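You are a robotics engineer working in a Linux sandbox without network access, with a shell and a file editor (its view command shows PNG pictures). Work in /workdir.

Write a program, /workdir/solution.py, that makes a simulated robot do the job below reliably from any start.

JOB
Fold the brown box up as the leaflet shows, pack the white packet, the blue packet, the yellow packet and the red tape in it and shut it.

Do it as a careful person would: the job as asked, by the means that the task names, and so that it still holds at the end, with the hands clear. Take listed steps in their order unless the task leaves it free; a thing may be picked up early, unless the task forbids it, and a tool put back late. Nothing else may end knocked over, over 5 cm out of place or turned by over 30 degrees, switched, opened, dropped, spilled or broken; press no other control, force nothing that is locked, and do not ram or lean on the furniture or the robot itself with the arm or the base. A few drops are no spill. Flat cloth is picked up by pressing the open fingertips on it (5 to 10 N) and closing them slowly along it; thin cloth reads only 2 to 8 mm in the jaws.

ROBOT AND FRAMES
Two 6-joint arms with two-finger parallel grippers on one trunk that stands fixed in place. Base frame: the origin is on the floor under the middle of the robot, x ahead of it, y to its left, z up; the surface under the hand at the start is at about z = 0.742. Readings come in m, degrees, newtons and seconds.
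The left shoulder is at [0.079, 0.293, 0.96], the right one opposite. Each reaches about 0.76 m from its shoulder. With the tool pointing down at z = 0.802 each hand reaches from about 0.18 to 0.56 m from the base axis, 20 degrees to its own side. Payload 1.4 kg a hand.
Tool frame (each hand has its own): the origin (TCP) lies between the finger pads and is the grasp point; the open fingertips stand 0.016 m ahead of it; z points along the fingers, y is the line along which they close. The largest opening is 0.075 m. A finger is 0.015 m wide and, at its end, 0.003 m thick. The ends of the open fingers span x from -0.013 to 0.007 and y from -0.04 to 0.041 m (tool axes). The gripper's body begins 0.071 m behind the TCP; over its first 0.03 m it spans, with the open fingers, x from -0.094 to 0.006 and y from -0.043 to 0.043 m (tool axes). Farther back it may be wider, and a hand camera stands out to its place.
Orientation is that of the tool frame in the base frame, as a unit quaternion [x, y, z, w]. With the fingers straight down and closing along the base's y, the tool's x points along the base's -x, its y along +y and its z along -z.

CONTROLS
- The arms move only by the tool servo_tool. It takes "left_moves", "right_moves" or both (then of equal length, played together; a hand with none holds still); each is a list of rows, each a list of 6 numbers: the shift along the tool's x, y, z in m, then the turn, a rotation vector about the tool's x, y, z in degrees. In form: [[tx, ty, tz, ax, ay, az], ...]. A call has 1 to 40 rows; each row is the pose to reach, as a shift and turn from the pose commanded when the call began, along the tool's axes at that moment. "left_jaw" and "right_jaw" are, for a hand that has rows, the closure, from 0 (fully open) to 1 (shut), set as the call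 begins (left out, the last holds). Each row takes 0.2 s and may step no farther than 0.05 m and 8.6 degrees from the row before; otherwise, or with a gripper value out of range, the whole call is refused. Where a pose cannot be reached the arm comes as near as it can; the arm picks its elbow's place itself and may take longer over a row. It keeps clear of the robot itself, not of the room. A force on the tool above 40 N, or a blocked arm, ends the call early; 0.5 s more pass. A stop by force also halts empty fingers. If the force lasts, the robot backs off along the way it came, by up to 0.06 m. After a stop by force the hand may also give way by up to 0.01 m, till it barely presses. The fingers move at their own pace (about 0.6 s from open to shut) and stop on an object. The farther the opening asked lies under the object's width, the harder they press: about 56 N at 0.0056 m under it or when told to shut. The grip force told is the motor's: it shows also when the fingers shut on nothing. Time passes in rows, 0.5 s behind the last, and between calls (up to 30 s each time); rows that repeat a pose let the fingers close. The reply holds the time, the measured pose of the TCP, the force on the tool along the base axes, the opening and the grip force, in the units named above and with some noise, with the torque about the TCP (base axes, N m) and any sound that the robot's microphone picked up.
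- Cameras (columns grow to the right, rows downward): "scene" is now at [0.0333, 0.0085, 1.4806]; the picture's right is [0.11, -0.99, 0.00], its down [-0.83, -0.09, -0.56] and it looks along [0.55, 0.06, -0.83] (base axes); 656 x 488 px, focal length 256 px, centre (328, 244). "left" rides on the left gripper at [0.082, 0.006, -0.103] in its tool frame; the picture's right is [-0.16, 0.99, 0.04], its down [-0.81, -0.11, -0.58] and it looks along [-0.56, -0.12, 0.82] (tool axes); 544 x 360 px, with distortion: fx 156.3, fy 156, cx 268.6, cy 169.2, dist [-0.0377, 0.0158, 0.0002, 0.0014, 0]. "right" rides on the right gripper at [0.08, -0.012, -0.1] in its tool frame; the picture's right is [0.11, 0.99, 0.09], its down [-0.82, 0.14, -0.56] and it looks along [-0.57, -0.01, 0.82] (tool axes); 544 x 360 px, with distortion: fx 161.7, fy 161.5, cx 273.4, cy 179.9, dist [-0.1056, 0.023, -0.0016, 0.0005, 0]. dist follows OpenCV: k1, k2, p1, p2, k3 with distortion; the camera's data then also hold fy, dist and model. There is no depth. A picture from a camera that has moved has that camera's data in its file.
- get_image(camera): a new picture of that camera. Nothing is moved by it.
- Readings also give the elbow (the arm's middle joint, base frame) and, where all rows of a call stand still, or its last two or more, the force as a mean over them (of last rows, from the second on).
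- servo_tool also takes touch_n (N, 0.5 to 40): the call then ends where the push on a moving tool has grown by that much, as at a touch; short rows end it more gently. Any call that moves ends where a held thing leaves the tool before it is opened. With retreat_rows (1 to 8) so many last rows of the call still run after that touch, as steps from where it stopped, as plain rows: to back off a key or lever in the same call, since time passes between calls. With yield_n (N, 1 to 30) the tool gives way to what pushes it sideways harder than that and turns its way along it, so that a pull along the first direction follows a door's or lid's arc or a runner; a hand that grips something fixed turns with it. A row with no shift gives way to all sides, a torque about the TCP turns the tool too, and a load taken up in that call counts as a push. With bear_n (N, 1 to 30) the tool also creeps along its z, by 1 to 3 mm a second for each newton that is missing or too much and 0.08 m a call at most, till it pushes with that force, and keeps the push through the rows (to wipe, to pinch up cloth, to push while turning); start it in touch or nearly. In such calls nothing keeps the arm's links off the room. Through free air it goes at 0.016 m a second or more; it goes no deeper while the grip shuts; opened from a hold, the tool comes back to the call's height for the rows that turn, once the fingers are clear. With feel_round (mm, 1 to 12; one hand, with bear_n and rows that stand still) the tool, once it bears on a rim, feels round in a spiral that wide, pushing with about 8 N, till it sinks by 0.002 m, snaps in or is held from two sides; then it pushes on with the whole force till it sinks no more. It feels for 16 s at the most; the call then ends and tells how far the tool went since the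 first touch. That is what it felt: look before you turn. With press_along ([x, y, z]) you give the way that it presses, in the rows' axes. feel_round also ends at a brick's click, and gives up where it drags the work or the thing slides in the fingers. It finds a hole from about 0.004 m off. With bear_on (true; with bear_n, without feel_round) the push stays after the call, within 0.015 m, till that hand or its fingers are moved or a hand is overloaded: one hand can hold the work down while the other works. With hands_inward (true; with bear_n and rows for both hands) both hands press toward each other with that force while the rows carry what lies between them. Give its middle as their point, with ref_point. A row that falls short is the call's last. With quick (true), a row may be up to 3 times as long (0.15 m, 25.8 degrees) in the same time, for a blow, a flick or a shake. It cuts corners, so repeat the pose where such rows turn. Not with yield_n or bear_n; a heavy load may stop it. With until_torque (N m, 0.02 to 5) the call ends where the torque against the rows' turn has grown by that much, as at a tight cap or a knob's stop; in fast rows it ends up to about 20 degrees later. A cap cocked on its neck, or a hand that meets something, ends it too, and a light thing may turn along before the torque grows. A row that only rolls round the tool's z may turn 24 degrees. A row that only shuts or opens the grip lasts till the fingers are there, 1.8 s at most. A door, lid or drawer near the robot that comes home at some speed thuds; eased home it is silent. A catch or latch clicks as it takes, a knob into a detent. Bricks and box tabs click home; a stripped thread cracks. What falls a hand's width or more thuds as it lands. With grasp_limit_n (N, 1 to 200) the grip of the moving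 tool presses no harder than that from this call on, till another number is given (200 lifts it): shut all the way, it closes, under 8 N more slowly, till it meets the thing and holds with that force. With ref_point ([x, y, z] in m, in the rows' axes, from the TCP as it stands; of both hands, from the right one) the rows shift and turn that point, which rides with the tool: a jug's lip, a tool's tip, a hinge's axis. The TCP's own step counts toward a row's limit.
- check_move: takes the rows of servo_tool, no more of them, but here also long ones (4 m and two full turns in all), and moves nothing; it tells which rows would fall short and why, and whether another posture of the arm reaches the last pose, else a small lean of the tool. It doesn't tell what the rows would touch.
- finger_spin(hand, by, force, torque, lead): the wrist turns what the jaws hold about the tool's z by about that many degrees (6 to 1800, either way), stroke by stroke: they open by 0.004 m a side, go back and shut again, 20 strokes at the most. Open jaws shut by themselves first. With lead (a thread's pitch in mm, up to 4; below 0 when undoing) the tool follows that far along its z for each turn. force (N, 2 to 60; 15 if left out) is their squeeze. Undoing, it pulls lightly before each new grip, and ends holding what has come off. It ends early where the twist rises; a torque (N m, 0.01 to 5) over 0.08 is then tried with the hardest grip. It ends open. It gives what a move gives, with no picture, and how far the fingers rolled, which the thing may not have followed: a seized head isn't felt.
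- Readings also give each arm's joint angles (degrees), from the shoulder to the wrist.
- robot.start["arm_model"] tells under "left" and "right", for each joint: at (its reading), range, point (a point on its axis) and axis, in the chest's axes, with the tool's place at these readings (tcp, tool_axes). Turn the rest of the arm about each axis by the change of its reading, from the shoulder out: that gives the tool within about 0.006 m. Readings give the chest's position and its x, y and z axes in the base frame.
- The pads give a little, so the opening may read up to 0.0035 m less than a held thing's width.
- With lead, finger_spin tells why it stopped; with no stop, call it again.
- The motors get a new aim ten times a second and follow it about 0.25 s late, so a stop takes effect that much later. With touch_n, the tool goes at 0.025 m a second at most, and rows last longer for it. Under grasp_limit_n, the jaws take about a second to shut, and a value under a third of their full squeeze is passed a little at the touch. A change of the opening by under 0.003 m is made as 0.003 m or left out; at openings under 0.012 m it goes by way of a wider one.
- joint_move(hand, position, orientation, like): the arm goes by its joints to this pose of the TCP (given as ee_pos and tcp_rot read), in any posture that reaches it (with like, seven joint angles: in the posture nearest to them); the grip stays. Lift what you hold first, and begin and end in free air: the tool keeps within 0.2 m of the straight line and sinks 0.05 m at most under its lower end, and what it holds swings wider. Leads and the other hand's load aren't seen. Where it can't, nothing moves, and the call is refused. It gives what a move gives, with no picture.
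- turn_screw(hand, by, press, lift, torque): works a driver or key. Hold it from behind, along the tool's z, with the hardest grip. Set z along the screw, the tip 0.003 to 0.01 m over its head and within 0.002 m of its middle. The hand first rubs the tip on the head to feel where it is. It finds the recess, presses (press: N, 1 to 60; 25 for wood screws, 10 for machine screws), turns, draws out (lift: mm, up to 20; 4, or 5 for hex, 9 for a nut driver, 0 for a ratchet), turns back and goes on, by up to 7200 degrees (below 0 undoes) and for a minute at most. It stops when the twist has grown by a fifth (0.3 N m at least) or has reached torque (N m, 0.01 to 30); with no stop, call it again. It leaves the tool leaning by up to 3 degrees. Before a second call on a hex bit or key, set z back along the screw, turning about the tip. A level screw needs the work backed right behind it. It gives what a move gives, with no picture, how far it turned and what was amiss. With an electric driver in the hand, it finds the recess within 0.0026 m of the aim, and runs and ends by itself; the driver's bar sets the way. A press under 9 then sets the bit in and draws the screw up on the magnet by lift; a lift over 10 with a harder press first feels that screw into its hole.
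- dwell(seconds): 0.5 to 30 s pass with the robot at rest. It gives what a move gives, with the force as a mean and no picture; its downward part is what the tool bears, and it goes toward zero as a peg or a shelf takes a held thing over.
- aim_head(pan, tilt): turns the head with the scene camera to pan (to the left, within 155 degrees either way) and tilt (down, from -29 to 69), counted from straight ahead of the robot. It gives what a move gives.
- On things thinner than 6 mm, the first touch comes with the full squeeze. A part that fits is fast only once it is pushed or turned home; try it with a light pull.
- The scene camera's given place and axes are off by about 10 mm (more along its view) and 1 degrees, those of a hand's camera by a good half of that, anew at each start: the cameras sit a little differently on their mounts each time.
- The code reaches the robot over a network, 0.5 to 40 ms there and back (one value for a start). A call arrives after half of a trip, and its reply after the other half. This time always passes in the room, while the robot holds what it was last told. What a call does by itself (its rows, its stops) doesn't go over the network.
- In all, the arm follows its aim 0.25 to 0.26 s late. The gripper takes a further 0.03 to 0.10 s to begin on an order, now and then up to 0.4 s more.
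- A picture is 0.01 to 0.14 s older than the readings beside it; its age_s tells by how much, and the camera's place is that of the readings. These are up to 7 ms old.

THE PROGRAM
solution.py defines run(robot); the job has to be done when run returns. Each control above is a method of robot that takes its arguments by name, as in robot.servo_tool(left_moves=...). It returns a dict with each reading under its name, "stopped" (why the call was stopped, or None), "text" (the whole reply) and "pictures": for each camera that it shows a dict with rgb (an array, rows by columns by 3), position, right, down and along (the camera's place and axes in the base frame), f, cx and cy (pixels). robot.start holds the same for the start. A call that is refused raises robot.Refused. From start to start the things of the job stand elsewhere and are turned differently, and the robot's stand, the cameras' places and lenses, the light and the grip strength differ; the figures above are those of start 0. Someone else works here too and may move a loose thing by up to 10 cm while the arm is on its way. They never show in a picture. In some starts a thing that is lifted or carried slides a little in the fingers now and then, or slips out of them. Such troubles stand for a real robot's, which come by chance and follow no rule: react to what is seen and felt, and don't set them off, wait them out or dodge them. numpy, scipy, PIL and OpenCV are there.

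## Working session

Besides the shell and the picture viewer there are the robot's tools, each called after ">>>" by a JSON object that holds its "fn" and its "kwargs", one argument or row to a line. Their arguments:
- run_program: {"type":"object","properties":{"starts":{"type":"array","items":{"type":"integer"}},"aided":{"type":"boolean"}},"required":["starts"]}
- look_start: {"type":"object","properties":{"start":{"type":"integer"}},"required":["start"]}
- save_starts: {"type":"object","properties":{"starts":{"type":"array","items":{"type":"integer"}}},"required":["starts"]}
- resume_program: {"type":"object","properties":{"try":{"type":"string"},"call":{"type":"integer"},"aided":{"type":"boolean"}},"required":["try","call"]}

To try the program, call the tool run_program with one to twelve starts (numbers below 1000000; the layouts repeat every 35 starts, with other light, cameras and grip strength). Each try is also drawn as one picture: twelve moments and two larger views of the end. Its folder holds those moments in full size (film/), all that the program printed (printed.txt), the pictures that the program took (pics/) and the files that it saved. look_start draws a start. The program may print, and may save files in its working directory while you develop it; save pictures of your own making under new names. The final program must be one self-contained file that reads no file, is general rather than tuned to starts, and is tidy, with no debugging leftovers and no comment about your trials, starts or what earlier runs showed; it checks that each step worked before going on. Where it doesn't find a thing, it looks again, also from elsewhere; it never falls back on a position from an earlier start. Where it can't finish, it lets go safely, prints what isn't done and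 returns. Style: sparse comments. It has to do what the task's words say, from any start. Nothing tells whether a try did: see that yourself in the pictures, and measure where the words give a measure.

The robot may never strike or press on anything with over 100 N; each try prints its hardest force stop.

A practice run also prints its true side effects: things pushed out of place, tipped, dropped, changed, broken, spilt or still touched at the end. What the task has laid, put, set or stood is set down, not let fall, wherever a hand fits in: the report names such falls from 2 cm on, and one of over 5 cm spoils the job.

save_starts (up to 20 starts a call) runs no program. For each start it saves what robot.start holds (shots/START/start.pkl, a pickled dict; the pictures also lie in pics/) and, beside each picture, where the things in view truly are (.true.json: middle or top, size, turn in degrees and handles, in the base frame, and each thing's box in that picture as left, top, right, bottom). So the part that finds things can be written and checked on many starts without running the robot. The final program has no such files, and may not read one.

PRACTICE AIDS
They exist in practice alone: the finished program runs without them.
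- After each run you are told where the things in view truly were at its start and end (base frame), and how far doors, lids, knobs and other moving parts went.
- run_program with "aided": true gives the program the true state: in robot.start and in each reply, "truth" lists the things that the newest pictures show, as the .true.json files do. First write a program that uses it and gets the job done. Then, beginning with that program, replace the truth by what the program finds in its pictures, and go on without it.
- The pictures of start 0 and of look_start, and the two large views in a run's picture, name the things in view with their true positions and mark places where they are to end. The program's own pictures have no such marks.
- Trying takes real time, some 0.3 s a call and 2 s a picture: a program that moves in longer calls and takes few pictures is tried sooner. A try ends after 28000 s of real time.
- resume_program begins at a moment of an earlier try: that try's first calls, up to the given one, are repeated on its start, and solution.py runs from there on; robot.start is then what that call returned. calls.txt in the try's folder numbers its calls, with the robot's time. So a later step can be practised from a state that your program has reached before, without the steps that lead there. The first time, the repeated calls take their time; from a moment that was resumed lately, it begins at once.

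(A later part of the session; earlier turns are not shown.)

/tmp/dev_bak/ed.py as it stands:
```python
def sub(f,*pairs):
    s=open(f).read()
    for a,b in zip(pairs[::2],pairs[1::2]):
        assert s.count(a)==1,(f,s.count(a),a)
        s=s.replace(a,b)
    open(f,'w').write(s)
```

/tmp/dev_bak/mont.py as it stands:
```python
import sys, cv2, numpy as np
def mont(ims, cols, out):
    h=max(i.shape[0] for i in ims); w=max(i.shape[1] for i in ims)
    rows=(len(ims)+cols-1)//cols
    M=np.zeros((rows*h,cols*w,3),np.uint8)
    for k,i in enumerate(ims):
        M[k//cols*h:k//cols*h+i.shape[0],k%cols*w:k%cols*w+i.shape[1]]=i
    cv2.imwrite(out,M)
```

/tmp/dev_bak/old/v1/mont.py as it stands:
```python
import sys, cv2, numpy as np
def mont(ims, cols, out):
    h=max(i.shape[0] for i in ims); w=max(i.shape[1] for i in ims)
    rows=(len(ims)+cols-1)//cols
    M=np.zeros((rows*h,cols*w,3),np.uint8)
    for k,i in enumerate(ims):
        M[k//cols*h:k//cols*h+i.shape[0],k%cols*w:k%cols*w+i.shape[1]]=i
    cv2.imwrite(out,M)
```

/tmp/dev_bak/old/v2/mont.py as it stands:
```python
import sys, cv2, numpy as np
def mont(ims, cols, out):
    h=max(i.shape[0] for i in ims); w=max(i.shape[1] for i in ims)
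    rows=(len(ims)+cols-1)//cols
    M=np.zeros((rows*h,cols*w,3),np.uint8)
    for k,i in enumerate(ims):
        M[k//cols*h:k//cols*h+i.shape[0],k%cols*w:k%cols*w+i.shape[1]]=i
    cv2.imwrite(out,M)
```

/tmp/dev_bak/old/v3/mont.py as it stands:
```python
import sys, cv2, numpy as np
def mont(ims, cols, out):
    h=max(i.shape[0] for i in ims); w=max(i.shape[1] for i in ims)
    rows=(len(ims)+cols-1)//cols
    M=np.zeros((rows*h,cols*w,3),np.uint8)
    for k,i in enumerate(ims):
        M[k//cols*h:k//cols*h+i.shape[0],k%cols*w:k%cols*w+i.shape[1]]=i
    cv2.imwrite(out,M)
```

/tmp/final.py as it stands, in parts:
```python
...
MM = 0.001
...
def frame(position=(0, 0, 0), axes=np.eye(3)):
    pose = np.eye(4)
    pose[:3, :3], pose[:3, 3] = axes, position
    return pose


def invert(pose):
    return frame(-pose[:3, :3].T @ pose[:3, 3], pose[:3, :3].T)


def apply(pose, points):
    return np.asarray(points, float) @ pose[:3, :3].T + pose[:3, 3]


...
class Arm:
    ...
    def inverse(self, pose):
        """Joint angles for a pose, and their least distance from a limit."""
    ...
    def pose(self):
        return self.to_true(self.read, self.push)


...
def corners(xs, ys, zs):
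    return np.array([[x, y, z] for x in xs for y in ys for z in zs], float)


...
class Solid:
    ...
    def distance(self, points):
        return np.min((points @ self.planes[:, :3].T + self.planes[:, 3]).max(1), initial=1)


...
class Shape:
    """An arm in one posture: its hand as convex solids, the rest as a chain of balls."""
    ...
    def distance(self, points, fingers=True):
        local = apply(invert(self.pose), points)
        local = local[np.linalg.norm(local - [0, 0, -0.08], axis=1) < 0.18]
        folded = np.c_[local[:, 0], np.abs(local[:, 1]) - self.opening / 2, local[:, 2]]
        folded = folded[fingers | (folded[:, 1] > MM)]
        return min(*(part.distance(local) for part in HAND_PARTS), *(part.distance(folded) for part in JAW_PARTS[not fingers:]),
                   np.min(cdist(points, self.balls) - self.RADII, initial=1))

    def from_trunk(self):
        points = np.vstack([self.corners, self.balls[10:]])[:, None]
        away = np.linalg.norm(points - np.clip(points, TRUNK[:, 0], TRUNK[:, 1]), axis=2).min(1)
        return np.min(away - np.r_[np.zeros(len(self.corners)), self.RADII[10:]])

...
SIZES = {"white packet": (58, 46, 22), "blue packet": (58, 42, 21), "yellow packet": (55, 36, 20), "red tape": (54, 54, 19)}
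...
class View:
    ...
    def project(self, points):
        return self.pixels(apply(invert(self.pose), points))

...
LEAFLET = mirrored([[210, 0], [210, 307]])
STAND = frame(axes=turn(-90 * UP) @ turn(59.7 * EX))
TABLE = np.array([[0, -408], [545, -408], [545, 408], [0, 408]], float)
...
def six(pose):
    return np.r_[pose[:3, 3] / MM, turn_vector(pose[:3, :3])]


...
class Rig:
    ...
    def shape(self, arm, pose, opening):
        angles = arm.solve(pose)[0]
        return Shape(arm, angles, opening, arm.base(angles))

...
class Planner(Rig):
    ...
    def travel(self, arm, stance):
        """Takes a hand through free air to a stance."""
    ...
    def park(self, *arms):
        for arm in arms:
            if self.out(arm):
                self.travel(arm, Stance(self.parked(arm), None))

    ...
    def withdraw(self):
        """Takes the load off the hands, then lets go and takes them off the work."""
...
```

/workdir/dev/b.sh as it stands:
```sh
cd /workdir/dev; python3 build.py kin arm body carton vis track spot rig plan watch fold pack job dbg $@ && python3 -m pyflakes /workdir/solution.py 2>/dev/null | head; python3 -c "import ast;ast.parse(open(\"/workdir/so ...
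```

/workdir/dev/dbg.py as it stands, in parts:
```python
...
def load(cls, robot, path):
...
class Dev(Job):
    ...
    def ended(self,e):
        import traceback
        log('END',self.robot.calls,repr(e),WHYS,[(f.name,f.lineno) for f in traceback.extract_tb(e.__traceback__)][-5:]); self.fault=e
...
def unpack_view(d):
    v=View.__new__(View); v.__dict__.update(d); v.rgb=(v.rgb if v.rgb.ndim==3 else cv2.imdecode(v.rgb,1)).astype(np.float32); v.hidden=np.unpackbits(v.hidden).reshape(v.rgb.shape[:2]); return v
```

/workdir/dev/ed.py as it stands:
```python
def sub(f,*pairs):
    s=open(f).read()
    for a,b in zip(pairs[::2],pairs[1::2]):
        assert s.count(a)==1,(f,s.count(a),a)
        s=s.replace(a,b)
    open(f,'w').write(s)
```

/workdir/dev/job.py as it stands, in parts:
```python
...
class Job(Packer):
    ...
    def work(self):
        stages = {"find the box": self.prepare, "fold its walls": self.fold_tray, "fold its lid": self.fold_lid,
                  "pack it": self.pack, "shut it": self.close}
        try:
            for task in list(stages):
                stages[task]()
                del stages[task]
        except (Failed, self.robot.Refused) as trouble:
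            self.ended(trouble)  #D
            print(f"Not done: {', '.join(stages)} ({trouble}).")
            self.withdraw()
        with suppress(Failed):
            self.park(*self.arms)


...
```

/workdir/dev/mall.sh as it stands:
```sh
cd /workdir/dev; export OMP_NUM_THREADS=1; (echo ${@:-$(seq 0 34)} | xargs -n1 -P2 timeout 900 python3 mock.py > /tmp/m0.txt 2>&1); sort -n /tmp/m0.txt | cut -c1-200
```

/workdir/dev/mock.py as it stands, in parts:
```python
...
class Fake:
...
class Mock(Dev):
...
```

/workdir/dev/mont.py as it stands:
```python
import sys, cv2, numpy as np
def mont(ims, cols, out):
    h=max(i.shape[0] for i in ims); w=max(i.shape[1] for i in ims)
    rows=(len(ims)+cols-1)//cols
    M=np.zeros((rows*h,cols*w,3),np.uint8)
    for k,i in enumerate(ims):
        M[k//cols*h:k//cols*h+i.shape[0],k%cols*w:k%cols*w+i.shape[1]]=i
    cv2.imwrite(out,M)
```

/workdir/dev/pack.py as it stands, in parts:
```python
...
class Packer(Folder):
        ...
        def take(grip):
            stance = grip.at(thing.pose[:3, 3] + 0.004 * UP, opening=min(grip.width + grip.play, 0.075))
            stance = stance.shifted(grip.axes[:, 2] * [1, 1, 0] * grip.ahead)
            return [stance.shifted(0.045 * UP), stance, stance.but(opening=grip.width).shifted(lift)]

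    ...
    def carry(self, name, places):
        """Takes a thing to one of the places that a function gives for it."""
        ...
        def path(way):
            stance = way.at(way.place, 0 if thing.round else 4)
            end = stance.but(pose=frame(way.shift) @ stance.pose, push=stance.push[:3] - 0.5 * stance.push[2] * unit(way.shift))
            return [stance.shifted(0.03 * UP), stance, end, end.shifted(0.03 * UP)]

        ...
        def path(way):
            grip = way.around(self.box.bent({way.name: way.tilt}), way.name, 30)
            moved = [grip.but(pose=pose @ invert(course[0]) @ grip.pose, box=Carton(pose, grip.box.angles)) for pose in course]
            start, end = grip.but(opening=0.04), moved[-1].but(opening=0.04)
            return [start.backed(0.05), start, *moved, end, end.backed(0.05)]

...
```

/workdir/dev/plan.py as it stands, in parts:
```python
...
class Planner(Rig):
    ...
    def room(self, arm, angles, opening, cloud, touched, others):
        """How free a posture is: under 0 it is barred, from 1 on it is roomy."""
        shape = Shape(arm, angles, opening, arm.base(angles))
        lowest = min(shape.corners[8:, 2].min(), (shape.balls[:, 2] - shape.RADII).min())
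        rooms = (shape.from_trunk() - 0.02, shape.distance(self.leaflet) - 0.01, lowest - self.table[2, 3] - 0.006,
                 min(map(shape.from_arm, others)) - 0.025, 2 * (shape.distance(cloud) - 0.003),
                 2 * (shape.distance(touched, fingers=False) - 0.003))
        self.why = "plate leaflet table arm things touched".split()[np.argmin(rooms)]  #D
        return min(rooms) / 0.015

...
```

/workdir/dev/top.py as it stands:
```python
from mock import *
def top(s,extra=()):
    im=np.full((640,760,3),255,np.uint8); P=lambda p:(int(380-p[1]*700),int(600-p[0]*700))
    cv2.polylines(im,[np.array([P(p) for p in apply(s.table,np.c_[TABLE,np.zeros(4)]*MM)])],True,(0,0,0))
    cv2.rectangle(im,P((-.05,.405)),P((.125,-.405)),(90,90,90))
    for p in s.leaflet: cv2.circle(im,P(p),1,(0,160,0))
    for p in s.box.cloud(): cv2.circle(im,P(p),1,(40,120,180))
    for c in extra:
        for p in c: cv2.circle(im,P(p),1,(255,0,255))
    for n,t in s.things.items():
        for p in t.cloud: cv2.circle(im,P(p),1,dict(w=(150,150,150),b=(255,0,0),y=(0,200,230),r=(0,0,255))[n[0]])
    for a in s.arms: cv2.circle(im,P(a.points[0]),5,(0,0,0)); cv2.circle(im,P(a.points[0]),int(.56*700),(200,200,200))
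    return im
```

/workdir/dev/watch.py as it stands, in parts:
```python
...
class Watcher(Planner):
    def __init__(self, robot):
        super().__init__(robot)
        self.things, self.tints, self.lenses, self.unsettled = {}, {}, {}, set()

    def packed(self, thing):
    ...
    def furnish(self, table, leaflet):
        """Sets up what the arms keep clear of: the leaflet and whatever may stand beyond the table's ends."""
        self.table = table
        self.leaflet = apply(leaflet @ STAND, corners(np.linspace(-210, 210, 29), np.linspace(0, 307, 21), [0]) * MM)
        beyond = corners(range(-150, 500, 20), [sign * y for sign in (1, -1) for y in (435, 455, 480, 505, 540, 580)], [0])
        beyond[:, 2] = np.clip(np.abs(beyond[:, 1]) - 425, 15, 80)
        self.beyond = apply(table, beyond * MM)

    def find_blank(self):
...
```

View /workdir/runs/105_start269/film.png

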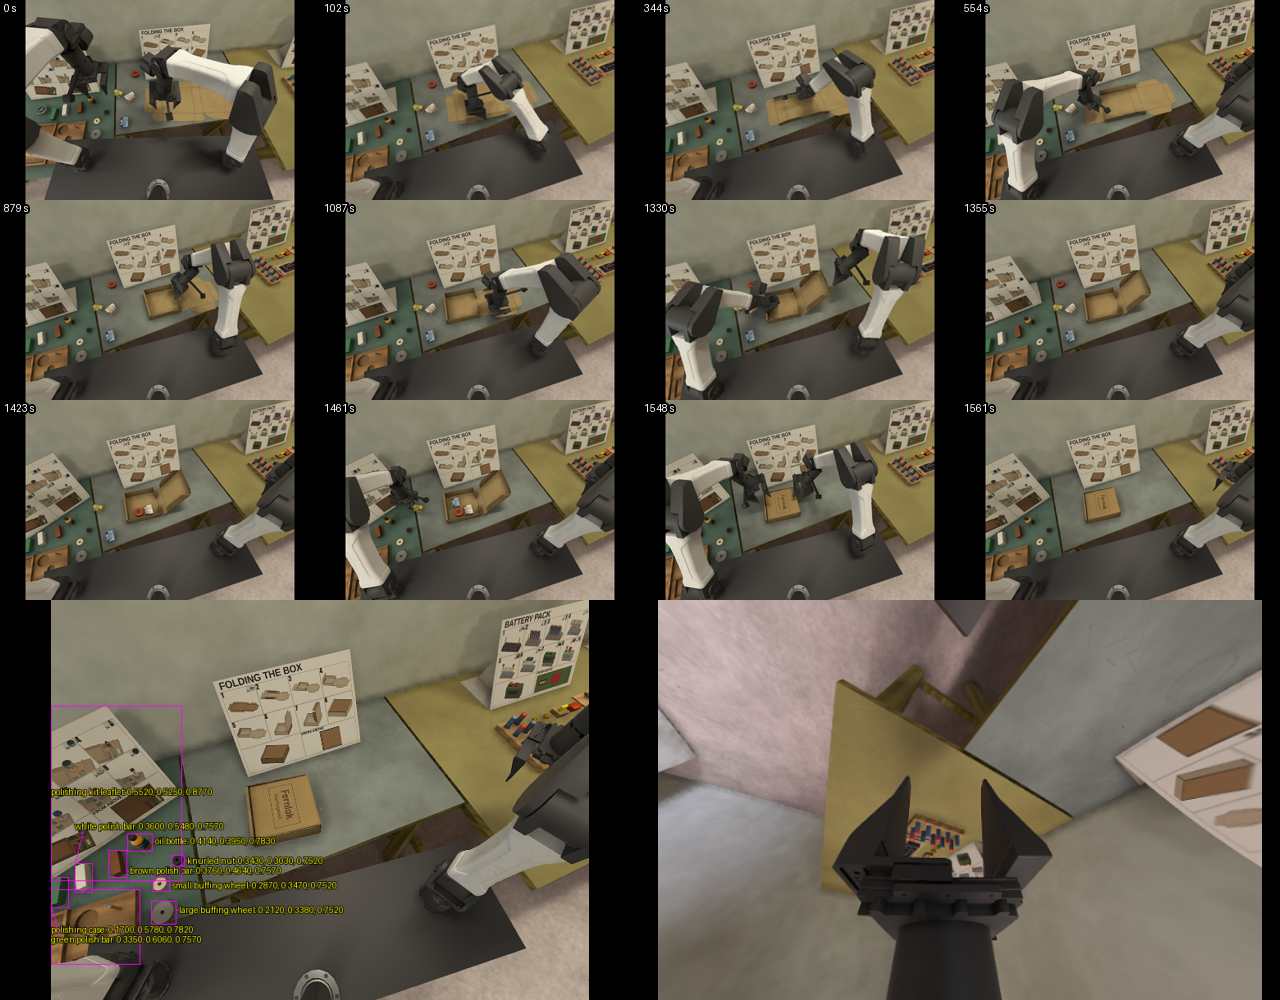

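```bash
cd /workdir/dev; grep -A200 "raise_back" ../runs/105_start269/log.txt | grep -v "^  [0-9]* [a-z]*:" | cut -c1-120 | head -24; cat > t10.py <<'E'
from mock import *
import json,glob
Ls=pickle.load(open('layouts.pkl','rb')); R={}
for n in range(35):
    T={}
    for d in glob.glob('../shots/*'):
        if int(d[9:])%35==n:
            for f in glob.glob(d+'/pics/*.true.json'):
                j=json.load(open(f)); j=j if isinstance(j,list) else j.get('things',j)
                for t in j: T[t['name']]=t
    for k,t in T.items():
        if 'brown box' in k or k in SIZES or 'centre' not in t: continue
        p=apply(invert(Ls[n]['t']),t['centre'])*1000
        R.setdefault(k,[]).append([*p,(t.get('yaw',0)-six(Ls[n]['t'])[5]),*np.array(t.get('size',[0,0,0]))*1000,n])
for k,v in R.items():
    v=np.array(v)
    if v[:,2].max()>28: print(k,len(v),v.min(0)[:4],v.max(0)[:4],v[0,4:7])
print(np.array(R['polishing kit leaflet'])[:,[7,0,1,3]].round().astype(int).tolist())
E
python3 t10.py; grep "^[0-9]\|course" ../runs/105_start256/log.txt | awk '{printf "%s %s %s %s|", $2,$3,$4,($2=="drag"?$5" "$6" "$7:"")}' | cut -c1-1500
```

```text
566 raise_back r(0,180,30,60)1.0 r(-40,0,180,40)1.0 l(30,-45,-20)0.2
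  588 see2 0.79 bw=41/40 lid=9 flap=58
590 carry red tape slots l()0.0 l(300,44,44)0.6
  593 see2 0.80
  593 spot r True fit 1.33 shown 2.8 col 0.85 [-7.2 -9.6  0. ]
595 carry red tape slots l()1.0 l(0,34,34)1.0
  599 see2 0.75
  612 see2 0.75
614 carry white packet slots l()0.3 l(270,0,0)1.0
  617 see2 0.74
  628 see2 0.74
630 carry blue packet slots l()0.2 l(270,0,0)1.0
  633 see2 0.74
  646 see2 0.73
648 carry yellow packet slots l()0.6 l(0,14,14)1.0
  651 see2 0.73
  665 see2 0.75
667 shut r(-36,0,180,0)1.0 l(35,0,180,0)1.0 l(25,0,180,0)1.0
  677 see2 0.74 lid=47/45 flap=51
  677 spot w True fit 0.51 shown 1.1 col 0.45 [ 3.8  1.2 -0.6]
  681 see2 0.78 lid=70/70 flap=52/54 RBe=99/91!?32
  681 spot b False fit 0.45 shown 0.6 col 0.22 [ 1.8 -4.6  2.6]
  704 see3 0.79 bw=89/88 lid=92/94 flap=107/85!?32 RBe=85/90
  707 see2 0.80 bw=91/88 lid=90/94 flap=72/85!
polishing case 10 [ -14.1  718.6   37.  -100.2] [ 19.4 769.3  37.  -88. ] [360. 208.  74.]
oil bottle 17 [ 119.4  511.9   38.  -142. ] [225.8 583.8  38.  -43.2] [30. 30. 76.]
stroke left side |stroke left side |stroke left side |stroke left side |lay_over left side |lay_over left side |[ 380. -226.9 |drag r(0,0,0,90)1.0 [ 380. -226.9 178.|stroke right side |stroke right side |stroke right side |stroke right side |lay_over right side |lay_over right side |fold_ear left front |[ 398.9 -257.6 |drag r(0,0,0,90)1.0 [ 398.9 -257.6 170.|[ 418.9 -258.3 |drag r(0,0,0,90)1.0 [ 418.9 -258.3 170.|fold_ear right front |fold_ear left back |fold_ear right back |stroke inner wall |stroke inner wall |[ 398.9 -257.6 |drag r(-40,0,0,90)1.0 [ 398.9 -257.6 178.|stroke inner wall |[ 378.9 -256.9 |drag r(0,180,0,90)1.0 [ 378.9 -256.9 178.|stroke inner wall |stroke inner wall |raise_front l(0,0,0,-36)1.0 r(15,0,0)1.0 |crease_top r(0,0,-20,5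)0.9  |[ 401.1 -197.6 |drag r(0,0,0,90)1.0 [ 401.1 -197.6 178.|roll_front l(-45,0,-12,-46)1.0 r(15,-45,20)0.7 |lock_front 0 r(-5,0,-90)1.0 |drag r(0,180,0,90)1.0 [ 403.2 -137.7 178.|[ 383.2 -137. |drag r(0,180,0,90)1.0 [ 383.2 -137. 178.|stroke left wing |stroke left wing |stroke left wing |stroke left wing |stroke left wing |[ 423.2 -138.4 |drag r(0,180,0,90)1.0 [ 423.2 -138.4 178.|stroke right wing |stroke right wing |stroke right wing |stroke right wing |stroke flap 97 |stroke flap 97 |stroke flap 97 |raise_back r(0,180,15,60)1.0 r(-40,15,180,40)0.8 |carry red tape |carry white packet |carry blue packet |carry yellow packet |shut r(-36,8,180,0)0.2 l(35,0,180,0)1.0 |Traceback (most recent call last):
  File "/workdir/dev/t10.py", line 18, in <module>
    print(np.array(R['polishing kit leaflet'])[:,[7,0,1,3]].round().astype(int).tolist())
                   ~^^^^^^^^^^^^^^^^^^^^^^^^^
KeyError: 'polishing kit leaflet'
```

```bash
cd /workdir/dev; cat > t10.py <<'E'
from mock import *
import json,glob
R={}
for d in sorted(glob.glob('../runs/*_start*')):
    fs=sorted(glob.glob(d+'/st/[0-9]*.pkl'),key=lambda f:int(os.path.basename(f)[:-4]))
    n=int(d.split('start')[1])%35
    for f in fs[:1]+fs[len(fs)//2:][:1]:
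        try: c,s,a,k=pickle.load(open(f,'rb'))
        except Exception: continue
        if 'table' not in s or np.shape(s['table'])!=(4,4): continue
        for name,t in k.items():
            if 'brown box' in name or name in SIZES or 'centre' not in t: continue
            p=apply(invert(s['table']),t['centre'])*1000
            if p[2]>30: R.setdefault(name,{})[n]=[*p,t.get('yaw',0)-six(s['table'])[5],*np.array(t.get('size',[0,0,0]))*1000,*np.array(t['centre'][:2])*1000]
for k,v in R.items():
    a=np.array(list(v.values())); print(k,len(a),a.min(0)[:4],a.max(0)[:4],a[0,4:7])
    if 'leaflet' in k: print({n:np.round(np.take(x,[0,1,3])).astype(int).tolist() for n,x in v.items()})
E
python3 t10.py; cat > t11.py <<'E'
from top import *
s=load(Mock,None,'105_start269/590'); s.robot=Fake(None); s.whim=0
print(six(s.table)); P=[]
def send(rows,jaws=None,**o):
    for a,r in rows.items():
        for p in r: 
            sh=Shape(a,a.inverse(p)[0],.075); P.append(apply(invert(s.table),sh.pose[:3,3])*1000)
    return Mock.send(s,rows,jaws,**o)
s.send=send
w,g=next(s.carry('red tape',s.slots)); s.travel(w.arm,g.path[0]); print(np.array(P)[::2].round().astype(int).tolist())
E
python3 t11.py
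```

```text
polishing case 29 [-21.8 722.2  34.1 -99. ] [ 10.  796.2  38.2 -86.7] [360. 208.  74.]
oil bottle 30 [ 113.9  522.1   35.1 -149.2] [234.1 610.7  39.2 -42. ] [30. 30. 76.]
box leaflet 31 [431.  -20.2 130.1 -91.2] [460.2  26.1 137.  -89. ] [420. 193. 265.]
{13: [453, 2, -90], 21: [452, -20, -90], 4: [455, 5, -90], 1: [450, 26, -91], 3: [444, 17, -90], 5: [451, -1, -90], 7: [447, 3, -89], 8: [450, -1, -90], 0: [451, 1, -90], 9: [453, 0, -91], 11: [445, -3, -90], 12: [450, 0, -90], 14: [448, 1, -90], 15: [448, 1, -90], 25: [450, 0, -90], 18: [446, 6, -90], 24: [449, 3, -89], 10: [454, -2, -90], 19: [452, 1, -89], 29: [455, 0, -90], 2: [453, 3, -89], 6: [444, -4, -91], 22: [448, -1, -90], 31: [431, 23, -91], 16: [447, -1, -90], 17: [453, 0, -91], 33: [460, 4, -89], 20: [448, -1, -91], 23: [449, 2, -89], 26: [451, -1, -90], 27: [448, 0, -91]}
battery cell 3 [ 119.5 -734.    36.7   89.8] [ 131.6 -731.7   43.    91. ] [18. 18. 65.]
polishing kit leaflet 3 [390.2 724.9 130.4 -90.5] [397.9 726.1 132.2 -89. ] [420. 193. 265.]
{14: [397, 726, -90], 20: [398, 725, -91], 23: [390, 726, -89]}
[ 254.1 -174.1  743.9    0.     0.     6.5]
[[44, 688, 252], [92, 687, 238], [141, 678, 223], [190, 661, 207], [236, 636, 190], [280, 603, 172], [319, 563, 152], [352, 515, 132], [378, 463, 111], [396, 405, 90], [405, 344, 68], [406, 281, 46]]
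```

```bash
cd /workdir/dev; cat > t11.py <<'E'
from top import *
from mont import mont
import glob
ims=[]
for r in ('105_start269','105_start263','105_start463','103_start226'):
    f=sorted(glob.glob(f'../runs/{r}/rec/*.pkl'),key=lambda f:int(os.path.basename(f)[:-4]))[0]
    d=pickle.load(open(f,'rb')); v=unpack_view(d['views'][-1]); T=d['state'][1]['table']; im=v.rgb[...,::-1].astype(np.uint8).copy()
    for x,y in ((.3,.726),(.3,-.726),(.355,0)):
        cv2.polylines(im,[v.project(apply(T@frame([x,y,0])@STAND,np.c_[LEAFLET,np.zeros(4)]*MM)).astype(np.int32)],True,(0,0,255))
    ims.append(im[:330])
mont(ims,2,'../view/a.png')
E
rm ../view/a.png; python3 t11.py
```

```text
(no output)
```

View /workdir/view/a.png

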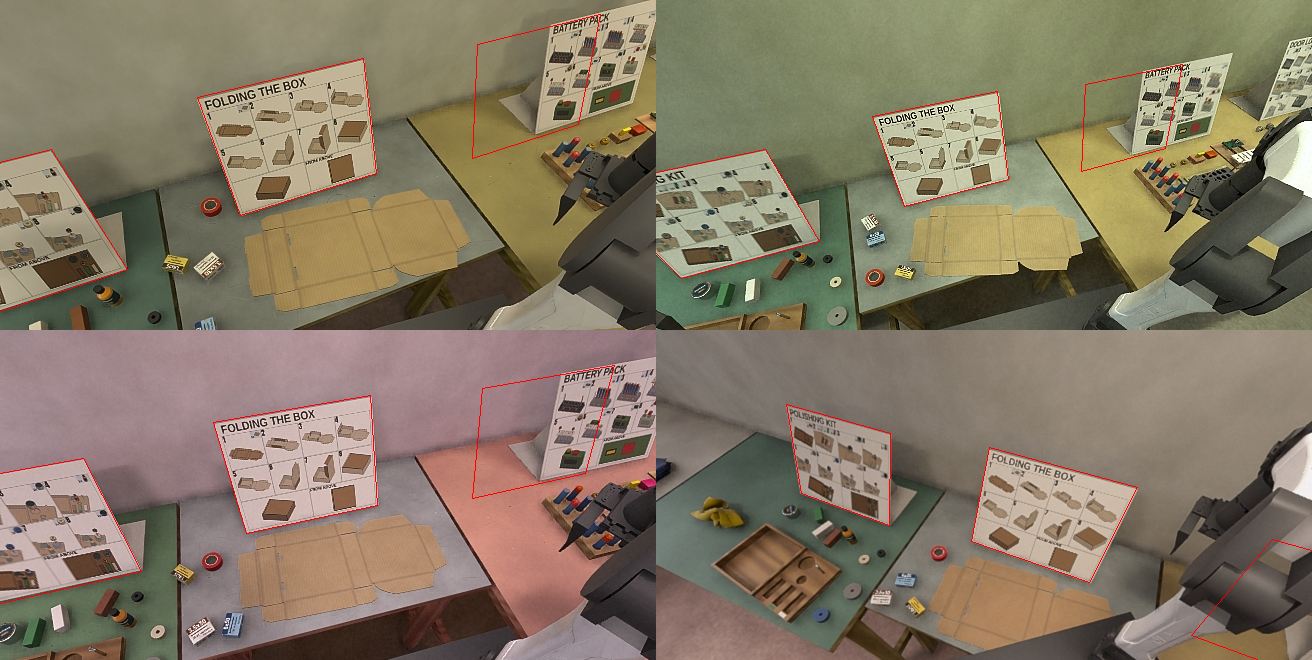

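```bash
cd /workdir/dev; cat > e_.py <<'E'
from ed import sub
sub('watch.py','''        beyond = corners(range(-150, 500, 20), [sign * y for sign in (1, -1) for y in (435, 455, 480, 505, 540, 580)], [0])
        beyond[:, 2] = np.clip(np.abs(beyond[:, 1]) - 425, 15, 80)
        self.beyond = apply(table, beyond * MM)
''','''        low = corners(range(-150, 500, 20), (435, 455, 480, 505, 540, 580, 630, 690), [0])
        low[:, 2] = np.clip(low[:, 1] - 425, 15, 80)
        tall = apply(STAND, corners(np.linspace(-210, 210, 15), np.linspace(0, 330, 14), [0])) + [275, 700, 0]
        beyond = np.vstack([low[(low[:, 0] < 300) | (low[:, 1] < 500)], tall]) * MM
        self.beyond = apply(table, np.vstack([beyond, beyond * [1, -1, 1]]))
''')
sub('plan.py','''        rooms = (shape.from_trunk() - 0.02, shape.distance(self.leaflet) - 0.01, lowest - self.table[2, 3] - 0.006,
''','''        farthest = max((shape.corners @ self.table[:3, 0]).max(), (shape.balls @ self.table[:3, 0] + shape.RADII).max())
        rooms = (shape.from_trunk() - 0.02, shape.distance(self.leaflet) - 0.01, lowest - self.table[2, 3] - 0.006,
                 self.table[:3, 3] @ self.table[:3, 0] + TABLE[1, 0] * MM - farthest,
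''','"plate leaflet table arm things touched"','"plate leaflet table wall arm things touched"')
E
python3 e_.py; grep -B1 -A12 "not seen under\|not carried off" ../runs/105_start{271,272,463}/log.txt -h | cut -c1-170; grep -B9 "not carried off" ../runs/105_start463/log.txt | cut -c1-200
```

```text
  769 see2 0.76
  SETBACK the white packet is not seen under the hand
  774 see2 0.73
  776 see1 0.70
  778 see2 0.75
780 carry white packet slots l()0.7 l(180,24,24)1.0
  783 see2 0.75
  788 down: l -101,-224,5 e1,0,-0 F1,0,0 o69.6 | box411,-110/-177 R=373,-85,747/94 flap=56
  789 grip: l -101,-225,4 e1,-1,-2 F2,-1,-1 o45.1 |
  790 leg: l -101,-225,73 e1,-0,-2 F0,-1,-1 o45.1 | W=499,121,814/150
  791 leg: l -39,-36,76 e1,-1,-2 F2,-2,-0 o45.1 | LBe=87 W=447,-71,818/-177 lid=9
  792 leg: l -38,-37,42 e1,-1,-1 F-1,1,-0 o45.1 | W=446,-70,784/-177
  793 set: l -39,-37,6 e1,-1,-0 F-1,-1,-0 o45.1 | W=446,-71,748/-177
  797 see2 0.74
--
  673 spot y False fit 0.55 shown 1.5 col 0.43 [-75.2   1.1   0.4]
  SETBACK the yellow packet is not seen under the hand
  678 see2 0.78
  678 spot y False fit 0.52 shown 1.7 col 0.31 [-75.2   1.1   0.4]
  680 see1 0.81
  683 see2 0.78
  683 spot y False fit 0.56 shown 1.0 col 0.35 [-75.2   1.1   0.4]
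685 slide yellow packet l(45,0,0)1.0
  692 on: l -268,-222,23 e0,2,-1 F-0,-0,4 | Y=716,179,757/52
  693 slid: l -182,-195,24 e0,0,-0 F-2,-1,4 | Y=637,161,757/52
  696 see2 0.81
698 carry yellow packet slots l()0.1 l(270,34,34)0.2
  701 see2 0.81
  705 down: l -191,-197,4 e1,1,-0 F0,1,1 o75.0 | Y=637,162,757/52
--
  # 702 servo_tool stopped in row 14 (left hand): the held thing left the tool; the commanded pose is now the measured one []
  SETBACK the yellow packet is not carried off
  707 see2 0.81
  710 see1 0.76
  712 see2 0.73
714 carry yellow packet slots l()0.7 l(0,14,14)1.0
  717 see2 0.79
  722 down: l -96,-185,4 e0,0,0 F-0,-0,1 o60.0 | Y=521,171,750/2
  723 grip: l -95,-182,2 e1,1,-2 F-1,0,0 o35.5 | Y=521,172,750/2
  724 leg: l -96,-182,71 e0,1,-3 F-1,-0,-0 o35.5 | Y=523,171,819/2
  725 leg: l -28,25,73 e3,-1,-4 F3,-3,-1 o35.5 | Y=457,-38,821/1
  726 leg: l -29,25,39 e2,-0,-4 F-3,3,-0 o35.5 | Y=458,-37,786/1
  727 set: l -29,27,6 e2,1,0 F-4,4,1 o35.5 | Y=458,-38,753/1
  731 see2 0.71
  684 leg: l 42,38,41 e1,0,0 F-0,1,-0 o57.1 | B=387,-51,790/-90
  685 set: l 44,37,4 e2,-0,0 F4,-6,2 o57.1 | B=385,-50,754/-90
  689 see2 0.74
691 carry yellow packet slots l()0.6 l(0,14,14)0.4
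  694 see2 0.77
  699 down: l -129,-287,10 e2,-0,0 F1,-0,1 o60.2 |
  700 grip: l -126,-286,3 e2,1,-2 F-5,-0,-0 o35.5 | Y=553,275,750/47
  701 leg: l -128,-287,69 e1,-0,-5 F0,0,-1 o35.5 | Y=555,275,817/47
  # 702 servo_tool stopped in row 14 (left hand): the held thing left the tool; the commanded pose is now the measured one []
  SETBACK the yellow packet is not carried off
```

```bash
cd /workdir/dev; cat > e_.py <<'E'
from ed import sub
sub('job.py','''        except (Failed, self.robot.Refused) as trouble:
            self.ended(trouble)  #D
            print(f"Not done: {', '.join(stages)} ({trouble}).")
            self.withdraw()
        with suppress(Failed):
            self.park(*self.arms)
''','''        except Exception as trouble:
            self.ended(trouble)  #D
            print(f"Not done: {', '.join(stages)} ({trouble}).")
        if self.table is not None:
            with suppress(Failed, self.robot.Refused):
                if stages:
                    self.withdraw()
                self.park(*self.arms)
''')
sub('watch.py','''        self.things, self.tints, self.lenses, self.unsettled = {}, {}, {}, set()
''','''        self.box = self.table = None
        self.things, self.tints, self.lenses, self.unsettled = {}, {}, {}, set()
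''')
E
python3 e_.py; timeout 560 bash mall.sh 59 63 65 67 69 52 37 40 44 47 54 57 61 62 64; bash b.sh aided x2
```

```text
37 21s drags 3 carries 4 slides 0 lacks 0 ok
40 15s drags 1 carries 4 slides 0 lacks 0 ok
44 19s drags 2 carries 4 slides 0 lacks 0 ok
47 17s drags 1 carries 4 slides 0 lacks 0 ok
52 47s drags 3 carries 7 slides 1 lacks 1 ok
54 16s drags 1 carries 4 slides 0 lacks 0 ok
57 25s drags 3 carries 5 slides 0 lacks 0 ok
59 18s drags 1 carries 4 slides 0 lacks 0 ok
61 17s drags 2 carries 4 slides 0 lacks 0 ok
62 20s drags 2 carries 4 slides 0 lacks 0 ok
63 27s drags 5 carries 6 slides 0 lacks 0 ok
64 157s drags 6 carries 7 slides 1 lacks 0 ok
65 23s drags 3 carries 4 slides 0 lacks 0 ok
67 18s drags 1 carries 4 slides 0 lacks 0 ok
69 22s drags 2 carries 4 slides 0 lacks 0 ok
```

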